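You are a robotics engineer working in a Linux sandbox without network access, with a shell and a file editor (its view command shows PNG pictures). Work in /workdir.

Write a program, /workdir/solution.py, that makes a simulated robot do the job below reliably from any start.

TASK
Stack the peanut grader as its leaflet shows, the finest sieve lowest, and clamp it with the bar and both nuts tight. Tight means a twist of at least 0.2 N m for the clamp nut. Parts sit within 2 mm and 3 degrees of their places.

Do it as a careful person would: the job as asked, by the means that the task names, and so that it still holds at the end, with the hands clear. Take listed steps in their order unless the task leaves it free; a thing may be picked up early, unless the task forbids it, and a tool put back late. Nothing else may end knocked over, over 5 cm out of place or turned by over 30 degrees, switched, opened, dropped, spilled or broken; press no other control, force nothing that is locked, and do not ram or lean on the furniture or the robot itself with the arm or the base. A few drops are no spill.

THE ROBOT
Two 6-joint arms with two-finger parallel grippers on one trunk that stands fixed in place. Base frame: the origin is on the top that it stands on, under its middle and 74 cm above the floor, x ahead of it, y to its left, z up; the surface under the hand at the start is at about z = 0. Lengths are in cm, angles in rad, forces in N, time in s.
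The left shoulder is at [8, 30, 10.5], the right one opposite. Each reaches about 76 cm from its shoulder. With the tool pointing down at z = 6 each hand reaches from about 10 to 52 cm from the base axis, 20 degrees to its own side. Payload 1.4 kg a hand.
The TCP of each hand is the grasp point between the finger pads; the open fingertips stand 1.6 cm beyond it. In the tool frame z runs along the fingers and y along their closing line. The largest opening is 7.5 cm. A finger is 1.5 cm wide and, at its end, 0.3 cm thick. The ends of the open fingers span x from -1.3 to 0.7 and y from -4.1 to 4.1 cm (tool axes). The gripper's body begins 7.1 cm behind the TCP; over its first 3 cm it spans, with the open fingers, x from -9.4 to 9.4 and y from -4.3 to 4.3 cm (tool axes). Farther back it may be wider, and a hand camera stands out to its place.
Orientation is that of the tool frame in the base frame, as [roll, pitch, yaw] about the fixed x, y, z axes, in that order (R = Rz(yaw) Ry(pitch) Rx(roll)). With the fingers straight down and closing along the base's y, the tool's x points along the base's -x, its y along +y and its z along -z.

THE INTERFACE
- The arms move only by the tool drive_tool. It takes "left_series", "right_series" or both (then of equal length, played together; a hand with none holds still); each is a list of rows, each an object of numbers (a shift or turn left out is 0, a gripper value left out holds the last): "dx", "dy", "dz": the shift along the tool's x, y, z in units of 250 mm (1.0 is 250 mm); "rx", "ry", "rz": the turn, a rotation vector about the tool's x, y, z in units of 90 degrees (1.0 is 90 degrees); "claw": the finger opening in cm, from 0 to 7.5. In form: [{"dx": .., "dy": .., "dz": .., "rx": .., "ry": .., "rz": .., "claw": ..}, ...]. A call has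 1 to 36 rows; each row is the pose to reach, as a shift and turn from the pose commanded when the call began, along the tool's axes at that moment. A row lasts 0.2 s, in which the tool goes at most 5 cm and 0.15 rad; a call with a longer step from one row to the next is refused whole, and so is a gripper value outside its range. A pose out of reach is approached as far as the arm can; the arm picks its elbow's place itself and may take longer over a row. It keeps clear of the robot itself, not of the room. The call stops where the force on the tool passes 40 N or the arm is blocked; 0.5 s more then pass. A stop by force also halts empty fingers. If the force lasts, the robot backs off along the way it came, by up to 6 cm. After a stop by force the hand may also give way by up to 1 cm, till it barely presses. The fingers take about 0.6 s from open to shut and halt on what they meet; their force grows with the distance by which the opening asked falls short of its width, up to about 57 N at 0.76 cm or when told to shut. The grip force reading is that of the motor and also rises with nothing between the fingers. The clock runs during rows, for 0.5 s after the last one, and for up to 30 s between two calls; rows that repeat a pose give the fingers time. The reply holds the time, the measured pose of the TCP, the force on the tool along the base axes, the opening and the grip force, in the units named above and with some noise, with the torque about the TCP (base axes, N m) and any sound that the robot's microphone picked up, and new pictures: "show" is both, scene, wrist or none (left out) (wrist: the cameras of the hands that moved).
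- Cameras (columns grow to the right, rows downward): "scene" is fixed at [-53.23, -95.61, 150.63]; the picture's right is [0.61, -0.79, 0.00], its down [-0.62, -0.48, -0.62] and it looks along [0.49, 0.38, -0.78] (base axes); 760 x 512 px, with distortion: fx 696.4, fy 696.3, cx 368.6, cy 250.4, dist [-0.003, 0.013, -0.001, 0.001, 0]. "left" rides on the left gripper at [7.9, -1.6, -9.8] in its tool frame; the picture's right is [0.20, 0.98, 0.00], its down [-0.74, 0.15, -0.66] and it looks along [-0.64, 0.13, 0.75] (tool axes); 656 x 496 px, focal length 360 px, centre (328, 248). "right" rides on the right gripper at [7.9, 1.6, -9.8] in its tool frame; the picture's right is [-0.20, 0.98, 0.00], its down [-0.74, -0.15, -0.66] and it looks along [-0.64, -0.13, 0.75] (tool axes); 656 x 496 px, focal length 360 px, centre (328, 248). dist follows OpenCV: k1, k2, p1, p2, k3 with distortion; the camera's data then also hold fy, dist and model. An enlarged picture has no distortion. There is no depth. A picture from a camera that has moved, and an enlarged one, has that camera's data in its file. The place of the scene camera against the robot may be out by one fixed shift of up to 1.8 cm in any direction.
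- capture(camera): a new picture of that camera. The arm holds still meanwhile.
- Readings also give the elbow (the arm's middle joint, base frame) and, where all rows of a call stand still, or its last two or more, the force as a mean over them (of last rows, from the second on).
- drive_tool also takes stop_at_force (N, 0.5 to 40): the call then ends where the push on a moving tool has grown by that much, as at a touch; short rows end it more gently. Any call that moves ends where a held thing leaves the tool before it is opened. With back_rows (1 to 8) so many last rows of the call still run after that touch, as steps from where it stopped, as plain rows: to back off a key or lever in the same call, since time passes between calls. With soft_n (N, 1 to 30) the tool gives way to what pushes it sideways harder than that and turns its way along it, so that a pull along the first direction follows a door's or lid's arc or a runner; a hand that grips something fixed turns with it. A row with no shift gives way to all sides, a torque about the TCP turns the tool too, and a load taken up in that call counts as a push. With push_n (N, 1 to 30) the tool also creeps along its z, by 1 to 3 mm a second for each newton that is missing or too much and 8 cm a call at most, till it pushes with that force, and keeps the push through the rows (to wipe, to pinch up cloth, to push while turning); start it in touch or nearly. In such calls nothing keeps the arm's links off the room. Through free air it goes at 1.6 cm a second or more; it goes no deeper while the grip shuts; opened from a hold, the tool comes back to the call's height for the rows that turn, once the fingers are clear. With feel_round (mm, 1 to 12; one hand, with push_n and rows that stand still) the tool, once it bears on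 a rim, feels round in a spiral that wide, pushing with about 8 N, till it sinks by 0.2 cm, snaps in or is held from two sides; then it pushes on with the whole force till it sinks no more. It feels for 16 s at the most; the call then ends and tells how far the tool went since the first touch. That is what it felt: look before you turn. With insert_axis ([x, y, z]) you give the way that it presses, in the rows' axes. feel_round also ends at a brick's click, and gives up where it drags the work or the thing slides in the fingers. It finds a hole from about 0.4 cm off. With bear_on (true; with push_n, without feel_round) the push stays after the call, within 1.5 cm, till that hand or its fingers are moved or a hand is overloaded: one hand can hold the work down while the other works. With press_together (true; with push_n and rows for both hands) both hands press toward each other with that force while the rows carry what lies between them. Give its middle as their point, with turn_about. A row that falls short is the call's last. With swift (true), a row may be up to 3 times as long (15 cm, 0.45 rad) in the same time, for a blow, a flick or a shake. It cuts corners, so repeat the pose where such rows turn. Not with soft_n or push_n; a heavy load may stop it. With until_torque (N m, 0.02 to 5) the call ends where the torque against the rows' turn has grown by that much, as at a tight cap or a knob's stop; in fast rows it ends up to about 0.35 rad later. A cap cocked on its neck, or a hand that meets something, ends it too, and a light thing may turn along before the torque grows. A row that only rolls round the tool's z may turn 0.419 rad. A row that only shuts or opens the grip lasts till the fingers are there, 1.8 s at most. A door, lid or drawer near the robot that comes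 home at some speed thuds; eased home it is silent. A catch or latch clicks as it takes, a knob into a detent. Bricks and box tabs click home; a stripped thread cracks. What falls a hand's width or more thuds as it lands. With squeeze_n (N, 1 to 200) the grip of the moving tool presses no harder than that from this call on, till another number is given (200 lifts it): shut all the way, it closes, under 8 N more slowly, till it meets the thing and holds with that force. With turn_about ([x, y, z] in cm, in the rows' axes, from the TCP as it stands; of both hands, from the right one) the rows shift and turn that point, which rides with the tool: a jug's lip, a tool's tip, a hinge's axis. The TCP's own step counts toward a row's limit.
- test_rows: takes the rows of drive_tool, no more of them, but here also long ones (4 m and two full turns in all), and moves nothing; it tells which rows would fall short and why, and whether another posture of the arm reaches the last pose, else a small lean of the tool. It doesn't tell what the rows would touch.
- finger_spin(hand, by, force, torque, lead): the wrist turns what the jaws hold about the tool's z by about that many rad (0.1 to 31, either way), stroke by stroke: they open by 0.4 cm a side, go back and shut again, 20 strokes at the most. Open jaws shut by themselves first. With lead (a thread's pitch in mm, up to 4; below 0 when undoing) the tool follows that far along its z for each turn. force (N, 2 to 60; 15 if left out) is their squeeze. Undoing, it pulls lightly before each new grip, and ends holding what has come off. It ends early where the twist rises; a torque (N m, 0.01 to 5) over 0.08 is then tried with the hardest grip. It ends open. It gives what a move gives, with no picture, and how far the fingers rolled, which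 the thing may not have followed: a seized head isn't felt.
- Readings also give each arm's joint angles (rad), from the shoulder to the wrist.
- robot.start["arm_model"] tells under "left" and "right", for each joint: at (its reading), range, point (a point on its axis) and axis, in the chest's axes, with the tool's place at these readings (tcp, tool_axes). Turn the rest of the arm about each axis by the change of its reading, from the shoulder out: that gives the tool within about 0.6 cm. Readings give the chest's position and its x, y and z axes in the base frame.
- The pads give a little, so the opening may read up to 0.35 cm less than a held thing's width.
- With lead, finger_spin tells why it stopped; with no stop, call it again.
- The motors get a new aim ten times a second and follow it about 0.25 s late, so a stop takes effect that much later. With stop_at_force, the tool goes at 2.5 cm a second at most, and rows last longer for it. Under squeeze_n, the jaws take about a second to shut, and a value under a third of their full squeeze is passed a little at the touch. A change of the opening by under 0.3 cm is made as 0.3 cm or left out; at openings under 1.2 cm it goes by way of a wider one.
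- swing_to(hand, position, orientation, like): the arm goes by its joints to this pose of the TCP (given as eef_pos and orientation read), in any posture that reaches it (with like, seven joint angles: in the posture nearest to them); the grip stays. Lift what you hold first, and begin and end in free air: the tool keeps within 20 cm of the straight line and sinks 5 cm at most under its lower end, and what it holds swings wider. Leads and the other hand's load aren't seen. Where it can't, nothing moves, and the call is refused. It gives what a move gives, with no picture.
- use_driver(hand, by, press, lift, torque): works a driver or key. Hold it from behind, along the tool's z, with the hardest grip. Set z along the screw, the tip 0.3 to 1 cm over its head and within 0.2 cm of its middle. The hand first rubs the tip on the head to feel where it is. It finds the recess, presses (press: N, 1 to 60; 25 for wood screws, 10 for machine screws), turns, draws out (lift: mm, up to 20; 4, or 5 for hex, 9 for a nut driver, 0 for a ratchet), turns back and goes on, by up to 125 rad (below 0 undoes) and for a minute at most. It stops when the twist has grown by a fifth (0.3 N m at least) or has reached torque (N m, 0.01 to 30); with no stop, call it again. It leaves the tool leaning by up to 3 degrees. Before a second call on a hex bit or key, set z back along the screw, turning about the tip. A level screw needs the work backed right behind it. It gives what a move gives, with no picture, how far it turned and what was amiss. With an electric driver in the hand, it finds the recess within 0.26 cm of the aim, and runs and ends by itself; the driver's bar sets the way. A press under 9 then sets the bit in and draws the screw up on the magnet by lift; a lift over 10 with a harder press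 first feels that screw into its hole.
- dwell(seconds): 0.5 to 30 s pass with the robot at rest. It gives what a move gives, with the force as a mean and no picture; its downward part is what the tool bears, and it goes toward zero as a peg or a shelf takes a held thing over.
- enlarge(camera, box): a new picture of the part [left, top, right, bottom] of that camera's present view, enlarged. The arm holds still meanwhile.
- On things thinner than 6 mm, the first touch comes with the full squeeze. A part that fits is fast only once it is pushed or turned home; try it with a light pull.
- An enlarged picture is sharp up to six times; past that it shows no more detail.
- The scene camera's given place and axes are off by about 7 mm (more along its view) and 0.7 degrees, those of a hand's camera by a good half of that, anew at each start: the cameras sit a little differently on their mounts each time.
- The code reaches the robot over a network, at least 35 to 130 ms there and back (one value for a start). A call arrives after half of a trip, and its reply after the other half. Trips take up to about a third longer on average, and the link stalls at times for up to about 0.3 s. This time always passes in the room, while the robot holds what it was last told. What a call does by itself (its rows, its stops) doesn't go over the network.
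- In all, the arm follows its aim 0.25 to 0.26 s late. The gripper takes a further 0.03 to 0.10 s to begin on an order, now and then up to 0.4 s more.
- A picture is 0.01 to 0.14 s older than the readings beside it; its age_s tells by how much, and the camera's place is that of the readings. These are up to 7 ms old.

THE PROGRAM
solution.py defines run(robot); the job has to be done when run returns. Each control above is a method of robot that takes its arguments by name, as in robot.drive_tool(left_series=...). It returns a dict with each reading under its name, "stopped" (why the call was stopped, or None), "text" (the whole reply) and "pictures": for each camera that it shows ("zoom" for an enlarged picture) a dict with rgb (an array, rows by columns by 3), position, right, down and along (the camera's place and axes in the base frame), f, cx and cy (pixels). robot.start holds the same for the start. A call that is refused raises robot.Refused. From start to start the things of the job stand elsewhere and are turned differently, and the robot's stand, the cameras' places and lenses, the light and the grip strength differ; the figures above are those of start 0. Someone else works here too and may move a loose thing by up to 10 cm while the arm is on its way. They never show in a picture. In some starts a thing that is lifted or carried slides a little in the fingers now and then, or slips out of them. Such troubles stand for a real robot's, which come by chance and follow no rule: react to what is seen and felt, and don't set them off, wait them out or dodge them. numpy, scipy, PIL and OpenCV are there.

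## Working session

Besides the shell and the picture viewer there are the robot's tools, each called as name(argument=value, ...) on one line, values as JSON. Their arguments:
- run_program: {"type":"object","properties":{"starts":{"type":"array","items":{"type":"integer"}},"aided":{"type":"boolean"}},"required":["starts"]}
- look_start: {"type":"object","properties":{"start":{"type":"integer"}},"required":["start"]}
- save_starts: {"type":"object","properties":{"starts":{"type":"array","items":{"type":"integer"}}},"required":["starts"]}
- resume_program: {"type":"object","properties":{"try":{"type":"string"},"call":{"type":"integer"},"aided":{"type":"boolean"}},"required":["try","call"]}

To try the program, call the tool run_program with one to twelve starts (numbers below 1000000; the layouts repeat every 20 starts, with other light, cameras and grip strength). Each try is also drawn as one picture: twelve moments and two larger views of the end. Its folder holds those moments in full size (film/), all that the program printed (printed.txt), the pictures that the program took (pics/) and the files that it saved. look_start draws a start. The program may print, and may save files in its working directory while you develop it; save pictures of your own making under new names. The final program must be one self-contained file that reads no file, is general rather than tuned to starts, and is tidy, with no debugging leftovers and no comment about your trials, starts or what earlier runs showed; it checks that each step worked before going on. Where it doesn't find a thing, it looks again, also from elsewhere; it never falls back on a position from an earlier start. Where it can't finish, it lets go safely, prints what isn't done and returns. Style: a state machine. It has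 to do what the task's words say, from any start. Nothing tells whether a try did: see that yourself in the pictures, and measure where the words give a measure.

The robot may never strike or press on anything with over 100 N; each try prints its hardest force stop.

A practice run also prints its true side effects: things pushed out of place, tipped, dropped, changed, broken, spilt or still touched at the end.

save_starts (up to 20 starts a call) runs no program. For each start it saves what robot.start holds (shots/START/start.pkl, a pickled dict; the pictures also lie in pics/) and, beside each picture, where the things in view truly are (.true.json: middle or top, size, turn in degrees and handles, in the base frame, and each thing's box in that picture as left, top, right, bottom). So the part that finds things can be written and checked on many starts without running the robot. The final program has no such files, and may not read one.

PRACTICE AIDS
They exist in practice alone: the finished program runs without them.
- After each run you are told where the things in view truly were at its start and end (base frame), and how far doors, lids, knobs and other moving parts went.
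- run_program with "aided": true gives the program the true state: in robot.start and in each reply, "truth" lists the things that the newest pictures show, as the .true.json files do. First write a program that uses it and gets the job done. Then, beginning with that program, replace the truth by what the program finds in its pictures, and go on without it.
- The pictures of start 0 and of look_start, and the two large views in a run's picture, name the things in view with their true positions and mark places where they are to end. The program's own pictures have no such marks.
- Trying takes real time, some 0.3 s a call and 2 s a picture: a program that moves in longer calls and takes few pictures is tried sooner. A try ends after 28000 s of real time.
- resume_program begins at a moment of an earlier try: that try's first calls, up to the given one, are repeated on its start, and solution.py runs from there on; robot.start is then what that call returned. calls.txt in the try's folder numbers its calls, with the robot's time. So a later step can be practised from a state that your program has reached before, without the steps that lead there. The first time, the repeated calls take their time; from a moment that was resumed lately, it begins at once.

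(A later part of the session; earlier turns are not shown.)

```bash
cd /workdir; cat src/50_vision* src/60_arm*
```

```text
# ---------------------------------------------------------------------------------------------------
# Vision: shapes are laid over pictures, scored by their edges and colours, and fitted

DIRECTIONS = 8
COLOURS = ("red", "yellow", "green", "blue", "slate", "steel", "black", "wood")


def ramp(value, zero, one):
    return np.clip((value - zero) / (one - zero), 0, 1)


def white_balance(rgb):
    """Gains that make the pale parts of a picture grey."""
    pixels = rgb.reshape(-1, 3).astype(np.float32) + 1
    pale = pixels[(pixels.min(1) > 0.76 * pixels.max(1)) & (pixels.max(1) > 90) & (pixels.max(1) < 250)]
    if len(pale) < 2000:
        return np.ones(3, np.float32)
    return np.median(pale.mean(1, keepdims=True) / pale, axis=0)


def colour_maps(rgb):
    """How well each pixel matches each of COLOURS, from 0 to 1."""
    hue, saturation, value = cv2.split(cv2.cvtColor(cv2.GaussianBlur(rgb.astype(np.float32) / 255, (0, 0), 1.0),
                                                    cv2.COLOR_RGB2HSV))

    def near(middle, width):
        return ramp(np.abs(wrap(hue - middle, 360)), width + 8, width)

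    lit = ramp(value, 0.06, 0.12)
    yellow = near(50, 11) * ramp(saturation + 0.02 * (hue - 42), 0.72, 0.86) * lit
    surround = cv2.resize(cv2.blur(cv2.dilate(value[::4, ::4], np.ones((15, 15))), (9, 9)), value.shape[::-1])
    dark = ramp(value / np.maximum(surround, 0.35), 0.42, 0.28)
    return [near(0, 11) * ramp(saturation, 0.45, 0.6) * lit, yellow,
            near(112, 32) * ramp(saturation, 0.33, 0.47) * lit, near(222, 18) * ramp(saturation, 0.25, 0.55) * lit,
            near(205, 40) * ramp(saturation, 0.03, 0.12) * ramp(saturation, 0.62, 0.5) * ramp(value, 0.8, 0.65) * lit,
            ramp(saturation, 0.36, 0.22) * (1 - dark), dark * ramp(saturation * value, 0.14, 0.07),
            near(35, 12) * ramp(saturation, 0.22, 0.34) * (1 - yellow) * lit]


def camera_pose(picture):
    left, _, right = np.linalg.svd(np.column_stack([picture["right"], picture["down"], picture["along"]]))
    return pose(left @ right, picture["position"])


class Shot:
    """A picture with its camera's pose; parts that the robot covers can be blanked."""

    def __init__(self, picture, camera, gains):
        self.rgb, self.focal, self.camera, self.gains = picture["rgb"], picture["f"], camera, gains
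        self.centre = np.array([picture["cx"], picture["cy"]]) - 0.5
        smooth = cv2.GaussianBlur(np.log(self.rgb.astype(np.float32) + 20), (0, 0), 0.9)
        self.gradient = [cv2.Scharr(smooth, -1, dx, 1 - dx) / 32 for dx in (1, 0)]
        self.free = np.pad(np.ones(np.subtract(self.rgb.shape[:2], 6), np.uint8), 3)
        self.pyramid = []

    def pixels(self, points):
        local = apply(inverse(self.camera), points)
        return self.centre + self.focal * local[..., :2] / np.maximum(local[..., 2:], 0.5)

    def depth(self, points):
        return (points - self.camera[:3, 3]) @ self.camera[:3, 2]

    def shows(self, points):
        column, row = np.clip(np.round(self.pixels(points)), 0, np.subtract(self.free.shape[::-1], 1)).astype(int).T
        return (self.free[row, column] > 0) & (self.depth(points) > 2)

    def blank_hull(self, points, border):
        hull = cv2.convexHull(self.pixels(points).astype(np.int32))
        cv2.fillConvexPoly(self.free, hull, 0)
        cv2.polylines(self.free, [hull], True, 0, 2 * border)

    def blank_balls(self, balls):
        for ball, pixel, depth in zip(balls, self.pixels(balls[:, :3]), self.depth(balls[:, :3])):
            if depth > 2 * ball[3]:
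                cv2.circle(self.free, pixel.astype(int).tolist(), int(self.focal * ball[3] / depth), 0, -1)

    def maps(self, level):
        """Evidence for each edge direction and colour, at the picture's size halved level times."""
        if not self.pyramid:
            edges = [edge_strength(*self.gradient, np.cos(angle), np.sin(angle))[0]
                     for angle in np.arange(DIRECTIONS) * np.pi / DIRECTIONS]
            edges = [(edge / (edge + 0.04) * self.free).astype(np.float32) for edge in edges]
            colours, free = colour_maps(self.rgb * self.gains), self.free.astype(np.float32)
            for _ in range(6):
                edges = [cv2.dilate(edge, np.ones((3, 3))) for edge in edges]
                soft = np.array([cv2.GaussianBlur(edge, (0, 0), 1.0) for edge in edges])
                layers = np.concatenate([soft - 0.5 * soft.mean(0) - 0.15, np.array(colours) - 0.5]) * free
                self.pyramid.append(np.pad((100 * layers).astype(np.int8), ((0, 0), (1, 1), (1, 1))))
                edges = [edge[::2, ::2] for edge in edges]
                colours, free = [cv2.pyrDown(colour.astype(np.float32)) for colour in colours], cv2.pyrDown(free)
        return self.pyramid[min(level, 5)], 2 ** min(level, 5)

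    def nearest_edges(self, pixels, normals, reach):
        """For each pixel, how far along its normal an edge lies, and how clear that edge is."""
        shifts = np.arange(-reach - 1, reach + 1.01, 0.5)
        where = (pixels[:, None] + normals[:, None] * shifts[:, None]).astype(np.float32)
        gradient = [cv2.remap(part, where, None, cv2.INTER_LINEAR) for part in self.gradient]
        strength, across = edge_strength(*gradient, normals[:, None, :1], normals[:, None, 1:])
        peaks = np.zeros_like(strength)
        peaks[:, 2:-2] = strength[:, 2:-2] * (across[:, 2:-2] >= across[:, 3:-1]) * (across[:, 2:-2] > across[:, 1:-3])
        clear = peaks / (peaks + 0.03) * (peaks > 0.008)
        rows, best = np.arange(len(pixels)), np.maximum((clear * np.exp(-(shifts / reach) ** 2)).argmax(1), 2)
        before, peak, after = (across[rows, best + step] for step in (-2, 0, 2))
        fine = np.clip(0.5 * (after - before) / np.maximum(2 * peak - before - after, 1e-6), -0.5, 0.5)
        return shifts[best] + fine, clear[rows, best]


def edge_strength(dx, dy, cos, sin):
    across, along = (np.sqrt(np.einsum("...i,...i", part, part)) for part in (dx * cos + dy * sin, dx * sin - dy * cos))
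    return np.maximum(across - 1.3 * along, 0), across


class Overlay:
    """What a shot would show of some things in a scene, moved as one about a pivot."""

    def __init__(self, shot, scene, names, pivot, shapes=SHAPES):
        self.shot, self.pivot = shot, pose(np.eye(3), pivot)
        eye = shot.camera[:3, 3]
        rows, layers, weights = [], [], []
        for name in names:
            shape, frame = shapes[name], scene[name]
            lines = shape.edges + [flanks(tube, apply(inverse(frame), eye), count) for tube, count in shape.outlines]
            for label, part in [(None, np.vstack(lines))] + list(shape.spots.items()):
                rows.append(np.hstack([apply(frame, part[:, :3]), part[:, 3:] @ frame[:3, :3].T]))
                layer = -1 if label is None else DIRECTIONS + COLOURS.index(label.split()[-1])
                weight = 2.5 if label is None else -0.5 if label.startswith("not") else 1.0
                layers.append(np.full(len(part), layer))
                weights.append(np.full(len(part), weight))
        rows, layers, weights = np.vstack(rows), np.concatenate(layers), np.concatenate(weights)
        own = np.ones(len(rows), bool)
        for name in names:
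            own &= ~hidden(shapes[name].solids, scene[name], rows[:, :3], eye)
        for layer, weight in set(zip(layers, weights)):
            group = (layers == layer) & (weights == weight)
            weights[group] /= max(1, (group & own).sum())
        self.edge_count = (own & (layers < 0)).sum()
        for name in set(scene) - set(names) - {"board"}:
            own &= ~hidden(shapes[name].solids, scene[name], rows[:, :3], eye)
        own &= shot.depth(rows[:, :3]) > 2
        self.points, self.tangents = rows[own, :3] - pivot, rows[own, 3:]
        self.layers, self.weights = layers[own], weights[own]
        self.is_edge = self.layers < 0
        normals = self.project(np.zeros(6))[2]
        self.layers[self.is_edge] = np.round(bearing(normals) * DIRECTIONS / np.pi) % DIRECTIONS

    def project(self, step):
        """The edge points' places, pixels and normals, and how their pixels move along these with the step."""
        frame, shot = nudged(self.pivot, step), self.shot
        points = apply(frame, self.points[self.is_edge])
        pixels = shot.pixels(points)
        normals = (shot.pixels(points + 0.01 * self.tangents[self.is_edge] @ frame[:3, :3].T) - pixels)[:, ::-1] * [1, -1]
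        normals /= norm(normals)[:, None] + 1e-12
        rates = np.column_stack([normals * shot.focal, -((pixels - shot.centre) * normals).sum(1)])
        rates = rates @ shot.camera[:3, :3].T / np.maximum(shot.depth(points), 2)[:, None]
        return points, pixels, normals, np.hstack([rates, np.cross(points - frame[:3, 3], rates)])

    def evidence(self, steps, tolerance):
        """How much the picture speaks for each of the steps, allowing for so many pixels."""
        maps, scale = self.shot.maps(int(max(0, round(np.log2(tolerance / 2)))))
        lens = np.column_stack([np.eye(3)[:, :2] * self.shot.focal / scale, [*(self.shot.centre / scale + 1.5), 1]])
        matrices = (lens @ (inverse(self.shot.camera) @ nudged(self.pivot, steps))[:, :3]).astype(np.float32)
        homogeneous = np.vstack([self.points.T, np.ones(len(self.points))]).astype(np.float32)
        u, v, w = (matrices[:, row] @ homogeneous for row in range(3))
        w = np.maximum(w, 0.5)
        _, height, width = maps.shape
        cells = np.clip(v / w, 0, height - 1).astype(np.int32) * width + np.clip(u / w, 0, width - 1).astype(np.int32)
        return maps.ravel()[cells + (self.layers * height * width).astype(np.int32)] @ (self.weights / 100).astype(np.float32)

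    def polish(self, step, prior, reaches=(4, 3, 2, 2)):
        """Fit the edges from a nearby step; prior is the inverse covariance of steps about zero."""
        information, matched = prior, np.zeros(0)
        for reach in reaches:
            points, pixels, normals, rates = self.project(step)
            shown = self.shot.shows(points)
            if shown.sum() < 8:
                return Fit(step, np.linalg.inv(prior), -1.0, 0.0, 0.0)
            noise = np.hypot(0.6, 0.025 * self.shot.focal / self.shot.depth(points[shown]))
            gaps, clear = self.shot.nearest_edges(pixels[shown], normals[shown], max(reach, round(np.median(noise))))
            rates, change = rates[shown], np.zeros(6)
            for _ in range(3):
                misfit = (gaps - rates @ change) / noise
                weights = clear / noise ** 2 / (1 + (2 * misfit / reach) ** 2) * min(1, 40 / len(gaps))
                information = prior + rates.T @ (rates * weights[:, None])
                change = np.linalg.solve(information, rates.T @ (weights * gaps) - prior @ step)
            step = offset(self.pivot, nudged(nudged(self.pivot, step), change))
            matched = np.minimum(1, 2 * clear) * (np.abs(misfit) < 1.5)
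        seen = len(matched) / self.edge_count
        return Fit(step, np.linalg.inv(information), self.evidence(step[None], 2 * np.median(noise))[0], matched.mean(), seen)


@dataclass
class Fit:
    """A step of a shape, its covariance, the evidence for it, and the shares of edges matched and in view."""
    step: np.ndarray
    covariance: np.ndarray
    evidence: float
    matched: float
    seen: float
    frame: np.ndarray = None

    @property
    def merit(self):
        return self.evidence + 1.5 * self.matched * self.seen


def spread(shift, lift, tilt, yaw):
    return np.diag(np.square([shift, shift, lift, tilt * DEG, tilt * DEG, yaw * DEG]))


def locate(shot, scene, names, covariance, frame=None, shapes=SHAPES):
    """Find things near their places in the scene; covariance is that of the frame that they move with."""
    frame = scene[names[0]] if frame is None else frame
    overlay = Overlay(shot, scene, names, frame[:3, 3], shapes)
    prior = np.linalg.inv(covariance)
    points, _, _, rates = overlay.project(np.zeros(6))
    inside = norm(shot.pixels(points) - shot.centre) < 1.3 * norm(shot.centre)
    if inside.sum() < 8:
        return Fit(np.zeros(6), covariance, -1.0, 0.0, 0.0, frame)
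    metric = rates[inside].T @ rates[inside] / inside.sum()
    tolerance = 2.0
    while np.linalg.det(np.eye(6) + covariance @ metric / tolerance ** 2) > 60 ** 2:
        tolerance *= 2
    steps = 1.2 * RANDOM.normal(size=(2500, 6)) @ np.linalg.cholesky(covariance).T
    while tolerance >= 2:
        jitter = np.linalg.cholesky(np.linalg.inv(2 * prior + 2 * metric / tolerance ** 2)).T
        for scale in (1.0, 0.6):
            scores = overlay.evidence(steps, tolerance) - 0.004 * ((steps @ prior) * steps).sum(1)
            best = steps[np.argsort(-scores)[:60 if tolerance > 2 else 20]]
            steps = np.vstack([best, best[RANDOM.integers(len(best), size=700)] + scale * RANDOM.normal(size=(700, 6)) @ jitter])
        tolerance /= 2
    fit = max((overlay.polish(step, prior) for step in best[::4]),
              key=lambda each: each.merit - 0.004 * each.step @ prior @ each.step)
    found = nudged(frame, fit.step)
    moved = scene | {name: found @ inverse(frame) @ scene[name] for name in names}
    last = Overlay(shot, moved, names, found[:3, 3], shapes)
    last.points = apply(pose(frame[:3, :3] @ found[:3, :3].T, np.zeros(3)), last.points)
    last.tangents, last.pivot = last.tangents @ found[:3, :3] @ frame[:3, :3].T, overlay.pivot
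    fit = last.polish(fit.step, prior, (3, 2, 2))
    fit.frame = nudged(frame, fit.step)
    return fit


def attitudes(name, tumbled=False):
    """The orientations in which to look for a thing: upright, or also leaning, on its side and upside down."""
    if name == "board":
        return turn(2, np.arange(80, 101, 2.5) * DEG)
    if not SHAPES[name].round:
        yaws, rolls = grid(np.arange(-90, 90, 7.5) * DEG, [0, np.pi / 2] if tumbled else [0])
        return turn(2, yaws) @ turn(0, rolls)
    rings = ((0, 1), (18, 6), (45, 8), (90, 12), (160, 6), (180, 1)) if tumbled else ((0, 1),)
    return np.concatenate([turn(2, np.arange(count) * 2 * np.pi / count) @ turn(1, tilt * DEG) for tilt, count in rings])


def centre_of(name, frame):
    return apply(frame, SHAPES[name].height / 2 * UP)


def scan(shot, scene, name, middle, half, z, count=4, tumbled=False):
    """The likeliest poses of a thing that lies at height z within a rectangle, best first."""
    shape = SHAPES[name]
    pace = min(1.0, 0.3 * shape.radius) * (2 if name == "board" else 1)
    cell = 14.0
    across = np.arange(pace / 2 - cell / 2, cell / 2, pace)
    steps = np.zeros((len(across) ** 2, 6))
    steps[:, :2] = np.column_stack(grid(across, across))
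    hits = []
    counts = np.ceil(2 * np.asarray(half) / cell)
    for x, y in zip(*grid(*(centre + cell * (np.arange(n) - (n - 1) / 2) for centre, n in zip(middle, counts)))):
        place = np.array([x, y, z])
        rays = shot.camera[:3, 3] - place - steps[:, :3]
        usable = (rays[:, 2] > 0.36 * norm(rays)) | (name == "stand")
        for other, at in scene.items():
            if other in PARTS and other != name and SHAPES[other].round and shape.round and at[2, 3] < 3 and not tumbled:
                usable &= norm(place[:2] + steps[:, :2] - at[:2, 3]) > 0.6 * (SHAPES[other].radius + shape.radius)
        if name != "board" and not (shot.shows(place + steps[:, :3]) & usable).any():
            continue
        tolerance = max(2.0, 0.8 * pace * shot.focal / max(shot.depth(place), 12))
        for rot in attitudes(name, tumbled):
            sag = (shape.radius if shape.round else 0) * norm(rot[:2, 2]) + shape.height * max(0, -rot[2, 2])
            frame = pose(rot, place + sag * UP)
            scores = np.where(usable, Overlay(shot, {name: frame}, [name], place).evidence(steps, tolerance), -9)
            hits += [(scores[index], shifted(frame, steps[index, :3])) for index in np.argsort(-scores)[:3] if scores[index] > -9]
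    poses = []
    for _, frame in sorted(hits, key=lambda hit: -hit[0])[:300]:
        if len(poses) < count and all(norm(offset(frame, kept) * [1, 1, 0, 7, 7, 7]) > 2.5 for kept in poses):
            poses.append(frame)
    return poses


def finger_shape(opening):
    """The outline of the two fingers, in the tool's frame."""
    corners = np.array([[0.68, -0.04, 1.31], [-0.58, -0.03, 1.22], [-4.66, 0.2, -3.31], [0.71, 0.26, 1.5],
                        [0.73, 0.76, -1.3], [0.69, 2.39, -5.11], [0.73, 0.34, -5.51]]) + [0, opening / 2, 0]
    lines = ((0, 1, 5), (1, 2, 20), (3, 4, 16), (4, 5, 20), (0, 6, 10))
    return Shape([], [segment(corners[a] * [1, side, 1], corners[b] * [1, side, 1], count)
                      for side in (1, -1) for a, b, count in lines], [], {})


def gripper_hulls(opening):
    """Convex pieces that cover the gripper as its own camera sees it, in the tool's frame."""
    levels = ((1.6, -0.6, 0.3), (-1.3, -2.9, 0.78), (-5.4, -6.5, 2.65), (-6.5, -7.5, 2.75))
    hulls = [[(x, side * (opening / 2 + y), z) for z, far, thick in pair for x in (0.73, far) for y in (0, thick)]
             for side in (1, -1) for pair in zip(levels, levels[1:])]
    half = max(4.3, opening / 2 + 2.7)
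    return [np.array(hull) for hull in hulls + [list(zip(*grid([0.75, -9.4], [-half, half], [-5.6, -7.5])))]]
# ---------------------------------------------------------------------------------------------------
# Driving the arms

FRICTION = np.array([0.006, 0.022, 0.02, 0.026, 0.019, 0.017])
SQUEEZE = 200


class Arm:
    """One arm. Its joints are soft, so commands lead the wanted angles by what friction holds back."""

    def __init__(self, robot, hand):
        self.robot, self.hand, self.reply = robot, hand, robot.start
        picture = robot.start["pictures"][hand]
        self.given_mount = inverse(self.reading) @ camera_pose(picture)
        self.mount, self.offsets = self.given_mount, np.zeros(6)
        self.gains = white_balance(picture["rgb"])
        self.lag = np.array([-FRICTION, FRICTION])
        self.command = None
        self.load = None

    @property
    def reading(self):
        rot = Rotation.from_euler("xyz", self.reply[self.hand + "_orientation"]).as_matrix()
        return pose(rot, self.reply[self.hand + "_eef_pos"])

    @property
    def joints(self):
        return joints_for(self.hand, self.reading)

    @property
    def tool(self):
        """Where the tool truly is, as far as the calibration knows."""
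        return forward(self.hand, self.joints + self.offsets)

    @property
    def opening(self):
        return self.reply[self.hand + "_opening"]

    @property
    def twist(self):
        """The torque on the tool about the vertical."""
        return self.reply[self.hand + "_wrist_torque"][2]

    def commanded(self):
        """The commanded pose; where that is unknown, the arm is first told to stay as it is."""
        if self.command is None:
            here, keys = self.reading, ("_eef_pos", "_orientation", "_joint angles")
            position, orientation, like = (list(self.reply[self.hand + key]) for key in keys)
            try:
                self.reply = self.robot.swing_to(hand=self.hand, position=position, orientation=orientation, like=like)
            except self.robot.Refused:
                pass
            self.command = here
        return self.command

    def send(self, commands, claw=None, **options):
        commands = through(self.commanded(), commands, 4.5, 0.14)
        for first in range(0, len(commands), 36):
            batch = commands[first:first + 36]
            steps = offset(np.eye(4), inverse(self.command) @ batch) / ([25] * 3 + [np.pi / 2] * 3)
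            rows = [dict(zip(("dx", "dy", "dz", "rx", "ry", "rz"), step.tolist())) for step in steps]
            if claw is not None:
                rows[0]["claw"] = float(claw)
            self.reply = self.robot.drive_tool(**{self.hand + "_series": rows}, **options)
            self.command = batch[-1]
            if self.reply["stopped"] or "out of reach" in self.reply["text"]:
                self.command = None
                raise Trouble(f"the {self.hand} hand was stopped ({self.reply['stopped'] or 'out of reach'})")

    def follow(self, tools, free=True):
        """Move through true tool poses. In free air, the friction is learnt from where the joints come to rest."""
        push = joints_for(self.hand, self.commanded()) - self.joints
        held, run, commands = self.joints, np.zeros(6), []
        for aim in joints_for(self.hand, np.asarray(tools)) - self.offsets:
            change = np.where(np.abs(aim - held) > 0.0015, aim - held, 0)
            push = np.where(change == 0, 0.5 * push, np.where(change > 0, self.lag[1], self.lag[0]))
            run, held = np.where(run * change > 0, run, 0) + change, held + change
            commands.append(np.clip(held + push, JOINT_LOW + 0.01, JOINT_HIGH - 0.01))
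        self.send(forward(self.hand, np.array(commands + commands[-1:] * 2)))
        if free:
            if norm(self.tool[:3, 3] - tools[-1][:3, 3]) > 2.0:
                raise Trouble(f"the {self.hand} hand is held back")
            observed = commands[-1] - self.joints
            for lag, sign in zip(self.lag, (-1, 1)):
                sound = (sign * run > 0.012) & (np.abs(observed - sign * FRICTION) < FRICTION)
                lag[sound] += 0.5 * (observed - lag)[sound]

    def line(self, goal, shift=1.5, free=True):
        self.follow(straight(self.tool, goal, shift), free)

    def settle(self, goal, tolerance=0.07, tries=5):
        """Creep up on a pose in free air."""
        aim = joints_for(self.hand, goal) - self.offsets
        for _ in range(tries):
            error = offset(self.tool, goal)
            if norm(error[:3]) < tolerance and norm(error[3:]) < tolerance / 9:
                break
            short = aim - self.joints
            push = joints_for(self.hand, self.commanded()) - self.joints
            lag = np.where(short > 0, self.lag[1], self.lag[0])
            push = np.where(np.abs(short) > 0.0012, np.where(push / lag > 0.7, push, 0.8 * lag) + short, 0.6 * push)
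            self.send([forward(self.hand, self.joints + push)] * 2)

    def relax(self):
        """Stop pushing: command the pose that the arm has."""
        self.send([self.reading])

    def open(self, opening):
        if abs(self.opening - opening) > 0.25:
            self.send([self.commanded()] * 2, claw=opening, squeeze_n=SQUEEZE)

    def shut(self, squeeze=SQUEEZE):
        self.send([self.commanded()] * 2, claw=0, squeeze_n=squeeze)

    def shot(self, picture, masked=True):
        tool = self.tool
        shot = Shot(picture, tool @ self.mount, self.gains)
        shot.arm, shot.joints = self, self.joints
        for hull in gripper_hulls(self.opening) if masked else ():
            shot.blank_hull(apply(tool, hull), 5)
        return shot

    def look(self):
        self.send([self.commanded()], show="wrist")
        return self.shot(self.reply["pictures"][self.hand])


class Calibration:
    """A Kalman filter over each arm's joint offsets and camera mount, and the stand's place and turn."""

    def __init__(self, world):
        self.world = world
        self.state = np.zeros(27)
        self.covariance = np.diag(np.square(([0.03] * 6 + [0.35] * 3 + [0.009] * 3) * 2 + [1, 1, 1]))

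    @staticmethod
    def part(arm):
        return slice(0, 12) if arm.hand == "left" else slice(12, 24)

    def tool(self, shot, state):
        return forward(shot.arm.hand, shot.joints + state[..., self.part(shot.arm)][..., :6])

    def camera(self, shot, state):
        return self.tool(shot, state) @ nudged(shot.arm.given_mount, state[..., self.part(shot.arm)][..., 6:])

    @staticmethod
    def stand(state):
        return flat(state[..., 24], state[..., 25], BOARD_TOP, state[..., 26])

    def reset_stand(self, frame, shift, yaw):
        """Start anew from a guess at the stand's pose."""
        self.state[24:] = *frame[:2, 3], bearing(frame[:3, 0])
        self.covariance[24:], self.covariance[:, 24:] = 0, 0
        self.covariance[24:, 24:] = np.diag(np.square([shift, shift, yaw]))
        self.publish()

    def loosen(self, shift, yaw):
        """Allow for the stand having been pushed a little."""
        self.covariance[24:, 24:] += np.diag(np.square([shift, shift, yaw]))

    def linearised(self, shot, expected, seen, state):
        """The misfit between a frame that the state expects and the camera saw, its slopes, and the joints' play."""
        states = state + 1e-5 * np.vstack([np.zeros(27), np.eye(27)])
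        misfits = offset(expected(states), self.camera(shot, states) @ inverse(shot.camera) @ seen)
        slopes = (misfits[1:] - misfits[0]).T / 1e-5
        joints = slopes[:, self.part(shot.arm)][:, :6]
        return misfits[0], slopes, joints @ joints.T * 0.003 ** 2 + spread(0.04, 0.04, 0.15, 0.15)

    def doubt(self, shot):
        """The covariance of the stand's pose as a shot would show it."""
        _, slopes, play = self.linearised(shot, self.stand, self.stand(self.state), self.state)
        return slopes @ self.covariance @ slopes.T + play

    def observe(self, shot, expected, fit):
        state = self.state
        for _ in range(3):
            misfit, slopes, play = self.linearised(shot, expected, fit.frame, state)
            gain = self.covariance @ slopes.T @ np.linalg.inv(slopes @ self.covariance @ slopes.T + play + 2 * fit.covariance)
            state = self.state - gain @ (misfit + slopes @ (self.state - state))
        self.state, self.covariance = state, self.covariance - gain @ slopes @ self.covariance
        self.publish()

    def publish(self):
        world = self.world
        for arm in world.arms.values():
            own = self.state[self.part(arm)]
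            arm.offsets, arm.mount = own[:6], nudged(arm.given_mount, own[6:])
        if "stand" in world.things:
            change = self.stand(self.state) @ inverse(world.things["stand"])
            for name in ["stand"] + world.built:
                world.things[name] = change @ world.things[name]
```

```bash
cd /workdir; cat src/70_eyes* src/90*; cat lib/dev.py; cat lib/ed.py lib/lg.sh
```

```text
# ---------------------------------------------------------------------------------------------------
# Finding and measuring things

WORK_MIDDLE, WORK_HALF = (35.0, 0.0), (28.0, 49.0)


def is_sound(fit, matched=0.45, seen=0.2):
    return fit.matched > matched and fit.seen > seen and fit.evidence > 0.55 * fit.seen


def best_of(fits):
    return max(fits, key=lambda fit: fit.merit, default=None)


class Eyes:
    """Keeps the world's things up to date from the three cameras."""

    def __init__(self, robot, world):
        self.robot, self.world = robot, world
        self.calibration = Calibration(world)
        picture = robot.start["pictures"]["scene"]
        self.scene_camera, self.scene_gains = camera_pose(picture), white_balance(picture["rgb"])
        self.empty_places = []

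    def scene_shot(self, picture):
        shot = Shot(picture, self.scene_camera, self.scene_gains)
        for arm in self.world.arms.values():
            shot.blank_balls(arm_balls(arm.hand, arm.joints + arm.offsets, arm.opening))
        return shot

    def overview(self, count=2):
        """The work area from the scene camera, put together from count by count enlarged pictures."""
        whole = self.robot.start["pictures"]["scene"]
        size = np.array(whole["rgb"].shape[1::-1])
        corners = np.column_stack(grid([6, 62], self.middle()[1] + np.array([-50, 50]), [0, 5]))
        pixels = np.clip(Shot(whole, self.scene_camera, self.scene_gains).pixels(corners), 0, size)
        span = size * np.clip((np.ptp(pixels, axis=0) / size).max(), 0.4, 1)
        first, tile = np.clip((pixels.min(0) + pixels.max(0) - span) / 2, 0, size - span), span / count
        tiles = [[self.robot.enlarge(camera="scene", box=np.r_[corner, corner + tile].tolist())["pictures"]["zoom"]
                  for corner in (first + tile * [column, row] for column in range(count))] for row in range(count)]
        rgb = np.vstack([np.hstack([picture["rgb"] for picture in row]) for row in tiles])
        return self.scene_shot(tiles[0][0] | {"rgb": rgb})

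    def middle(self):
        return self.world.things["board"][:2, 3] if "board" in self.world.things else WORK_MIDDLE

    def calibrate_mount(self, arm, picture):
        shapes = {"fingers": finger_shape(arm.opening)}
        shot = arm.shot(picture, masked=False)
        fit = locate(shot, {"fingers": arm.tool}, ["fingers"], spread(0.45, 0.45, 0.7, 0.7), shapes=shapes)
        if fit.matched > 0.5:
            self.calibration.observe(shot, lambda state: self.calibration.tool(shot, state), fit)

    def guess_stand(self, shot):
        """A first idea of board and stand from the scene camera; tells how clear the stand was."""
        things = self.world.things
        things.pop("stand", None)
        fit = None
        for name, middle, half, z in (("board", WORK_MIDDLE, (14, 35), 0), ("stand", None, (14, 28), BOARD_TOP)):
            guesses = scan(shot, things, name, middle or self.middle(), half, z)
            fit = best_of(locate(shot, things | {name: frame}, [name], spread(1.2, 0.01, 0.2, 4)) for frame in guesses)
            if fit is None:
                raise Trouble(f"the {name} is not in sight")
            things[name] = fit.frame
        self.calibration.reset_stand(fit.frame, 2.5, 4 * DEG)
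        return fit

    def see_stand(self, shot):
        """Find the stand, with what is built on it, where it is expected."""
        doubt = 2 * self.calibration.doubt(shot) + spread(0.1, 0.05, 0.2, 0.4)
        fit = locate(shot, self.world.things | self.carried(shot.arm), ["stand"] + self.world.built, doubt)
        return fit if is_sound(fit, seen=0.1) else None

    def seek_stand(self, shot):
        """Look for the stand all round the place where it was thought to be."""
        things, calibration = self.world.things, self.calibration
        names = ["stand"] + self.world.built
        fits = []
        for guess in [things["stand"]] + scan(shot, {}, "stand", things["stand"][:2, 3], (14, 14), BOARD_TOP):
            guess = flat(*guess[:3, 3], bearing(things["stand"][:3, 0]) + wrap(offset(things["stand"], guess)[5], np.pi))
            scene = {name: guess @ inverse(things["stand"]) @ things[name] for name in names}
            for doubt in (spread(1.5, 1.2, 2.5, 5), spread(0.7, 0.7, 2, 3)):
                fits.append(locate(shot, scene | self.carried(shot.arm), names, doubt))
                scene = {name: fits[-1].frame @ inverse(scene["stand"]) @ scene[name] for name in names}
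        fit = best_of(fits)
        if not is_sound(fit, 0.55):
            return None
        step = offset(things["stand"], fit.frame)
        if step @ np.linalg.solve(calibration.doubt(shot) + fit.covariance, step) > 30:
            calibration.reset_stand(fit.frame, 3.0, 5 * DEG)
        return fit

    def learn_stand(self, shot, seek=True):
        """Take the stand from a hand camera's shot; gives its pose as that shot shows it, or None."""
        fit = self.see_stand(shot) or (self.seek_stand(shot) if seek else None)
        if fit is None:
            return None
        arm, mount = shot.arm, shot.arm.mount
        self.calibration.observe(shot, self.calibration.stand, fit)
        if arm.load is not None:
            arm.load.frame = arm.mount @ inverse(mount) @ arm.load.frame
        old, shot.camera = shot.camera, self.calibration.camera(shot, self.calibration.state)
        return shot.camera @ inverse(old) @ fit.frame

    def refine_board(self, shots, doubt):
        things = self.world.things
        for shot in shots:
            fit = locate(shot, things, ["board"], doubt + spread(0.2, 0.15, 0.15, 0.3))
            if is_sound(fit, 0.4, 0.03):
                things["board"], doubt = flat(*fit.frame[:2, 3], 0, bearing(fit.frame[:3, 0])), fit.covariance

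    def align_scene_camera(self, shot):
        """Correct the scene camera's pose by board and stand, which the hands have measured."""
        for doubt in (spread(2.5, 1.0, 0.8, 1.5), spread(0.6, 0.6, 0.5, 0.5)):
            fit = locate(shot, self.world.things, ["board", "stand"], doubt)
            if is_sound(fit, 0.3):
                self.scene_camera = shot.camera = self.world.things["board"] @ inverse(fit.frame) @ shot.camera

    @staticmethod
    def carried(arm):
        return {} if arm.load is None else {arm.load.name: arm.tool @ arm.load.frame}

    def edge_gap(self, frame):
        """How far inside the board's edge a place lies."""
        x, y, _ = apply(inverse(self.world.things["board"]), frame[:3, 3])
        return min(38 - abs(x), 17 - abs(y))

    def resting(self, name, frame):
        """The poses in which a thing may lie at about this place: flat, or leaning on the board's edge."""
        shape, board, gap = SHAPES[name], self.world.things["board"], self.edge_gap(frame)
        x, y, yaw = *frame[:2, 3], bearing(frame[:3, 0])
        poses = [flat(x, y, BOARD_TOP if gap > -1 else 0, yaw)]
        if -shape.radius < gap < 1.5 and name not in NUTS:
            along, across, _ = apply(inverse(board), frame[:3, 3])
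            out = board[:3, 0] * np.sign(along) if 38 - abs(along) < 17 - abs(across) else board[:3, 1] * np.sign(across)
            out = out if shape.round else frame[:3, 0] * np.sign(out @ frame[:3, 0])
            poses.append(pose(upright(UP + 0.2 * out) @ turn(2, yaw), [x, y, 0.19 * shape.radius if shape.round else 1.1]))
        return poses

    def search(self, name, shots, middle=None, half=WORK_HALF):
        """The best fit of a loose part in some shots, or None."""
        others = {other: frame for other, frame in self.world.things.items() if other != name}
        middle = (WORK_MIDDLE[0], self.middle()[1]) if middle is None else middle
        fits = []
        for shot in shots:
            eye = shot.camera[:3, 3]
            for guess in scan(shot, others, name, middle, half, 1.0, 3):
                for frame in self.resting(name, guess):
                    slide = (guess[:3, 3] - eye) * (frame[2, 3] - guess[2, 3]) / (guess[2, 3] - eye[2])
                    doubt = spread(0.2 + 0.1 * SHAPES[name].radius, 0.2, 1 + 3 * (slant(frame) > 0), 0.01 if SHAPES[name].round else 4)
                    fits.append(locate(shot, others | {name: shifted(frame, slide * [1, 1, 0])}, [name], doubt))
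        return best_of(fit for fit in fits if is_sound(fit, 0.3, 0.3) and self.is_open_place(name, fit.frame))

    def spot(self, name, shots, middle=None, half=WORK_HALF):
        """Search shots for a loose part and note its place; gives whether it was found."""
        self.world.things.pop(name, None)
        fit = self.search(name, shots, middle, half)
        if fit is not None:
            self.world.things[name] = fit.frame
        return fit is not None

    def tumbled(self, name, shot, middle, half, heights=(1.0,)):
        """The best fit of a part that may lie in any way, or None."""
        others = {other: frame for other, frame in self.world.things.items() if other != name}
        size = SHAPES[name].radius
        fits = []
        for z in heights:
            for frame in scan(shot, others, name, middle, half, z, 10, tumbled=True):
                for doubt in (spread(0.2 * size, 0.2 * size, 10, 10), spread(0.07 * size, 0.07 * size, 4, 4)):
                    pivot = pose(frame[:3, :3], centre_of(name, frame))
                    fit = locate(shot, others | {name: frame}, [name], doubt, pivot)
                    fit.frame = frame = fit.frame @ inverse(pivot) @ frame
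                fits.append(fit)
        return best_of(fit for fit in fits if is_sound(fit, 0.5, 0.3) and self.is_open_place(name, fit.frame))

    def review(self, shot):
        """Follow up loose parts that the shot no longer shows in their places; gives whether any had moved."""
        things, moved = self.world.things, False
        for name in PARTS:
            if name in self.world.built or name not in things or things[name][2, 3] > 2 * BOARD_TOP:
                continue
            old = locate(shot, things, [name], spread(0.7, 0.3, 1, 0.01 if SHAPES[name].round else 3))
            if old.seen > 0.5 and not is_sound(old, 0.6):
                new = self.search(name, [shot], things[name][:2, 3], (14, 14))
                if new is not None and is_sound(new, 0.6) and new.merit > old.merit + 0.6:
                    things[name], moved = new.frame, True
        return moved

    def is_open_place(self, name, frame):
        """Whether a part can lie here: not in the place of another, and not where a close look showed none."""
        shape, centre = SHAPES[name], centre_of(name, frame)
        if any(SHAPES[other].height == shape.height and norm(place - centre) < 2 for other, place in self.empty_places):
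            return False
        return centre[2] > -1 and all(norm(centre_of(other, at) - centre) > min(2.2, 0.45 * shape.radius + 0.9)
                                      for other, at in self.world.things.items()
                                      if other in PARTS and other != name and SHAPES[other].radius == shape.radius)

    def measure(self, name, shot):
        """A close look at a part before it is gripped; gives whether it is there."""
        things, shape = self.world.things, SHAPES[name]
        frame = things[name]
        yaw = 0.01 if shape.round else 4
        guesses = [(frame, spread(0.7, 0.3, 1.0 if slant(frame) < 2 * DEG else 4, yaw))]
        if frame[2, 3] < 2 * BOARD_TOP and self.edge_gap(frame) < shape.radius + 1:
            guesses += [(rest, spread(0.7, 0.3, 4, yaw)) for rest in self.resting(name, frame)]
        fit = best_of(locate(shot, things | {name: guess}, [name], doubt) for guess, doubt in guesses)
        if not is_sound(fit, 0.55, 0.4):
            fit = best_of([fit, locate(shot, things, [name], spread(1.3, 0.8, 7, yaw))])
        if is_sound(fit, 0.45, 0.3):
            things[name] = fit.frame
        return is_sound(fit, 0.45, 0.3)

    def in_hand(self, arm, shot):
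        """Measure how the load lies in the fingers; gives whether it was seen there."""
        name = arm.load.name
        tool = shot.camera @ inverse(arm.mount)
        frame = tool @ clamped(arm.load)
        grip = pose(frame[:3, :3], apply(tool, np.array([0, 0, 0.8])))
        axes = np.kron(np.eye(2), tool[:3, :3])
        fits = []
        for scale in (1, 3, 4, 5, 6, 7):
            slack = np.array([0.15, 0.02, 0.15, 0.4 * DEG, 1.8 * DEG, 0.4 * DEG]) * scale + [0, 0.02, 0, 0.4 * DEG, 0, 0.4 * DEG]
            fits.append(locate(shot, self.world.things | {name: frame}, [name], axes @ np.diag(slack ** 2) @ axes.T, grip))
            if is_sound(fits[-1], 0.7):
                break
        fit = best_of(fits)
        if is_sound(fit):
            arm.load.frame = inverse(tool) @ fit.frame @ inverse(grip) @ frame
        return is_sound(fit)

    def placed(self, name, shot, stand, expected):
        """A part's pose on the stand, in the stand's axes, from a shot that shows the stand at that pose; or None."""
        change = stand @ inverse(self.world.things["stand"])
        scene = {other: change @ frame for other, frame in self.world.things.items()} | {name: stand @ expected}
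        yaw = 0.01 if SHAPES[name].round else 2
        fit = locate(shot, scene, [name], spread(0.2, 0.2, 1.5, yaw))
        if not is_sound(fit, 0.7):
            fit = best_of([fit, locate(shot, scene, [name], spread(0.6, 0.6, 5, 3 * yaw))])
        return inverse(stand) @ fit.frame if is_sound(fit, 0.45) else None
def run(robot):
    Job(robot).work()
import sys,time,pickle,copy,traceback; sys.path.insert(0,'/workdir'); sys.path.insert(0,'/workdir/lib')
import main as m; from main import *
from feas import from_truth
np.set_printoptions(precision=2,suppress=True,linewidth=200)
STD=('t:','stops so far','left_','right_','chest','head pan','right joints allow','left joints allow')
LOG=None
def log(*a):
    global LOG
    if LOG is None: LOG=open('log.txt','w')
    print(*a,file=LOG,flush=True)
class Tap:
    def __init__(s,robot): s.r=robot; s.n=0; s.start=robot.start; s.Refused=robot.Refused; s.truth=robot.start.get('truth'); s.t=0
    def __getattr__(s,k):
        f=getattr(s.r,k)
        def g(**a):
            r=f(**a); s.n+=1; x=[l for l in r['text'].split('\n') if not l.startswith(STD) and l.strip() and 'picture' not in l]; s.truth=r.pop('truth',None) or s.truth; s.t=r.get('t',s.t)
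            if k not in('capture','enlarge') and (x or r['stopped']): log(f'      [{s.n} {k}]',r['stopped'],' | '.join(x)[:300])
            return r
        return g
SHOTS=[]
def extra(shot):
    a=getattr(shot,'arm',None)
    return a and dict(command=None if a.command is None else joints_for(a.hand,a.command),reply={k:v for k,v in a.reply.items() if k.startswith(a.hand)},mount=a.mount,given=a.given_mount,offsets=a.offsets,load=a.load and (a.load.name,a.load.frame))
def install(tap):
    init=Shot.__init__
    def shot_init(s,p,c,g):
        init(s,p,c,g); s.id=len(SHOTS); s.call=tap.n; s.truth=tap.truth; SHOTS.append(None)
    Shot.__init__=shot_init
    loc=m.locate
    def locate_(shot,scene,names,cov,frame=None,shapes=SHAPES):
        f=loc(shot,scene,names,cov,frame,shapes); f.shot=shot.id
        if SHOTS[shot.id] is None:
            SHOTS[shot.id]=1; pickle.dump(dict(jpg=cv2.imencode('.png',shot.rgb)[1],f=shot.focal,c=shot.centre+.5,gains=shot.gains,free=np.packbits(shot.free),hand=getattr(getattr(shot,'arm',None),'hand','scene'),truth=shot.truth,call=shot.call,joints=getattr(shot,'joints',None),extra=extra(shot)),open(f's{shot.id}.pkl','wb'))
        pickle.dump((shot.id,shot.camera,dict(scene),list(names),cov,frame,None if shapes is SHAPES else shapes,copy.copy(f)),open('fits.pkl','ab')); locate_.n+=1
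        log(f'        fit {locate_.n-1} s{shot.id} {names[0]}{"+" if len(names)>1 else ""} ev {f.evidence:.2f} m {f.matched:.2f} seen {f.seen:.2f} step {f.step[:3]} {f.step[3:]/DEG}')
        return f
    locate_.n=0; m.locate=locate_
def errors(job,tap,names=None):
    if not tap.truth: return ''
    L=from_truth(tap.truth); out=[]
    for n,T in job.world.things.items():
        if names and n not in names: continue
        c=[L[k] for k in (NUTS if n in NUTS else [n]) if k in L]
        if c:
            e=min((T[:3,3]-x[:3,3] for x in c),key=norm); out.append(f'{n} {e}')
    return ' '.join(out)
def true_rel(tap,name):
    """true pose of a part in the true stand's axes"""
    if not tap.truth: return ''
    L=from_truth(tap.truth)
    c=[k for k in (NUTS if name in NUTS else [name]) if k in L]
    if 'stand' in L: tap.stand=L['stand']
    if not c or not hasattr(tap,'stand'): return ''
    k=max(c,key=lambda k:L[k][2,3]); return f'TRUE {apply(inverse(tap.stand),L[k][:3,3])} tilt {slant(L[k])/DEG:.0f}'
def snapshot(job):
    w=job.world
    return dict(things=dict(w.things),built=list(w.built),state=job.eyes.calibration.state.copy(),cov=job.eyes.calibration.covariance.copy(),scene=job.eyes.scene_camera,sg=job.eyes.scene_gains,
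      arms={h:dict(lag=a.lag.copy(),command=a.command,load=a.load,gains=a.gains,given_mount=a.given_mount) for h,a in w.arms.items()},tight=list(job.tight),name=job.name)
STATES=[]
def instrument(tap,stop=None):
    def wrapm(cls,n,post):
        f=getattr(cls,n)
        def g(s,*a,**k):
            r=f(s,*a,**k); post(s,r,*a); return r
        g.__name__=n; setattr(cls,n,g)
    wrapm(Job,'sight',lambda s,r:log(f'    sight [{tap.n}] {r[:3]} {r[3:]/DEG} load {s.plan.arm.load.frame[:3,3]} F {s.plan.arm.reply[s.plan.arm.hand+"_wrist_force"]} {true_rel(tap,s.name)}'))
    wrapm(Eyes,'placed',lambda s,r,n,*a:log(f'    placed [{tap.n}] {n}',None if r is None else f'{r[:3,3]} tilt {slant(r)/DEG:.1f}',true_rel(tap,n)))
    wrapm(Arm,'shut',lambda s,r,*a:log(f'    shut [{tap.n}] {s.opening}'))
    pt=m.plan_transfer
    def pt_(*a):
        p=pt(*a); log(f'    plan {p.name} {p.arm.hand} lean {p.lean/DEG:.0f} side {p.side} pick {p.pick_heading/DEG:.0f} place {p.place_heading/DEG:.0f} final {p.final} goal {p.goal[:3,3]}'); return p
    m.plan_transfer=pt_
def drive(robot,stop=lambda job,name:False,resume=None):
    tap=Tap(robot); install(tap); instrument(tap); job=Job(tap); st=job.survey; seq=[]
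    if resume:
        S=pickle.load(open(resume,'rb')); w=job.world; w.things=S['things']; w.built=S['built']; job.tight=S['tight']; c=job.eyes.calibration; c.state=S['state']; c.covariance=S['cov']
        job.eyes.scene_camera=S['scene']; job.calibrated=True; job.eyes.scene_gains=S['sg']
        for h,a in w.arms.items(): a.__dict__.update(S['arms'][h])
        c.publish(); st=job.choose
    try:
      while st is not None:
        nm=st.__name__
        if nm=='choose': pickle.dump(snapshot(job),open(f'snap{tap.n}.pkl','wb'))
        if stop(job,nm): break
        log(f'{nm} {job.name} [{tap.n}] t={tap.t:.0f} cpu={time.process_time():.0f}'); seq.append((nm,job.name))
        try: st=st()
        except (Trouble,tap.Refused) as e:
            log('  TROUBLE',e); print(f'[{tap.n}] {nm}: {e}'); job.trouble,st=e,job.recover
        if nm=='take_stock': log('  ',errors(job,tap),'MISSING',[n for n in PARTS if n not in job.world.things])
    except Exception: traceback.print_exc(file=sys.stdout); log(traceback.format_exc())
    print('built',len(job.world.built),'tight',len(job.tight),'setbacks',job.setbacks,'calls',tap.n,'t',tap.t,f'cpu {time.process_time():.0f}')
    return job
def sub(path,*pairs):
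    p='/workdir/src/'+path+'.py'; s=open(p).read()
    for a,b in zip(pairs[::2],pairs[1::2]):
        assert s.count(a)==1,(path,s.count(a),a[:70]); s=s.replace(a,b)
    open(p,'w').write(s)
def method(path,name,text):
    """replace a def (method or function) by text"""
    import re
    p='/workdir/src/'+path+'.py'; s=open(p).read()
    m=re.search(r'^( *)def '+name+r'\(',s,re.M); assert m,name
    ind=len(m.group(1)); lines=s[m.start():].split('\n'); n=1
    while n<len(lines) and (not lines[n].strip() or len(lines[n])-len(lines[n].lstrip())>ind): n+=1
    while not lines[n-1].strip(): n-=1
    open(p,'w').write(s[:m.start()]+text.strip('\n')+'\n'+'\n'.join(lines[n:]))
#!/bin/bash
# lg.sh RUN : the log without fit lines
grep -v "^        fit" /workdir/runs/$1*/log.txt | cut -c1-${W:-165}
```

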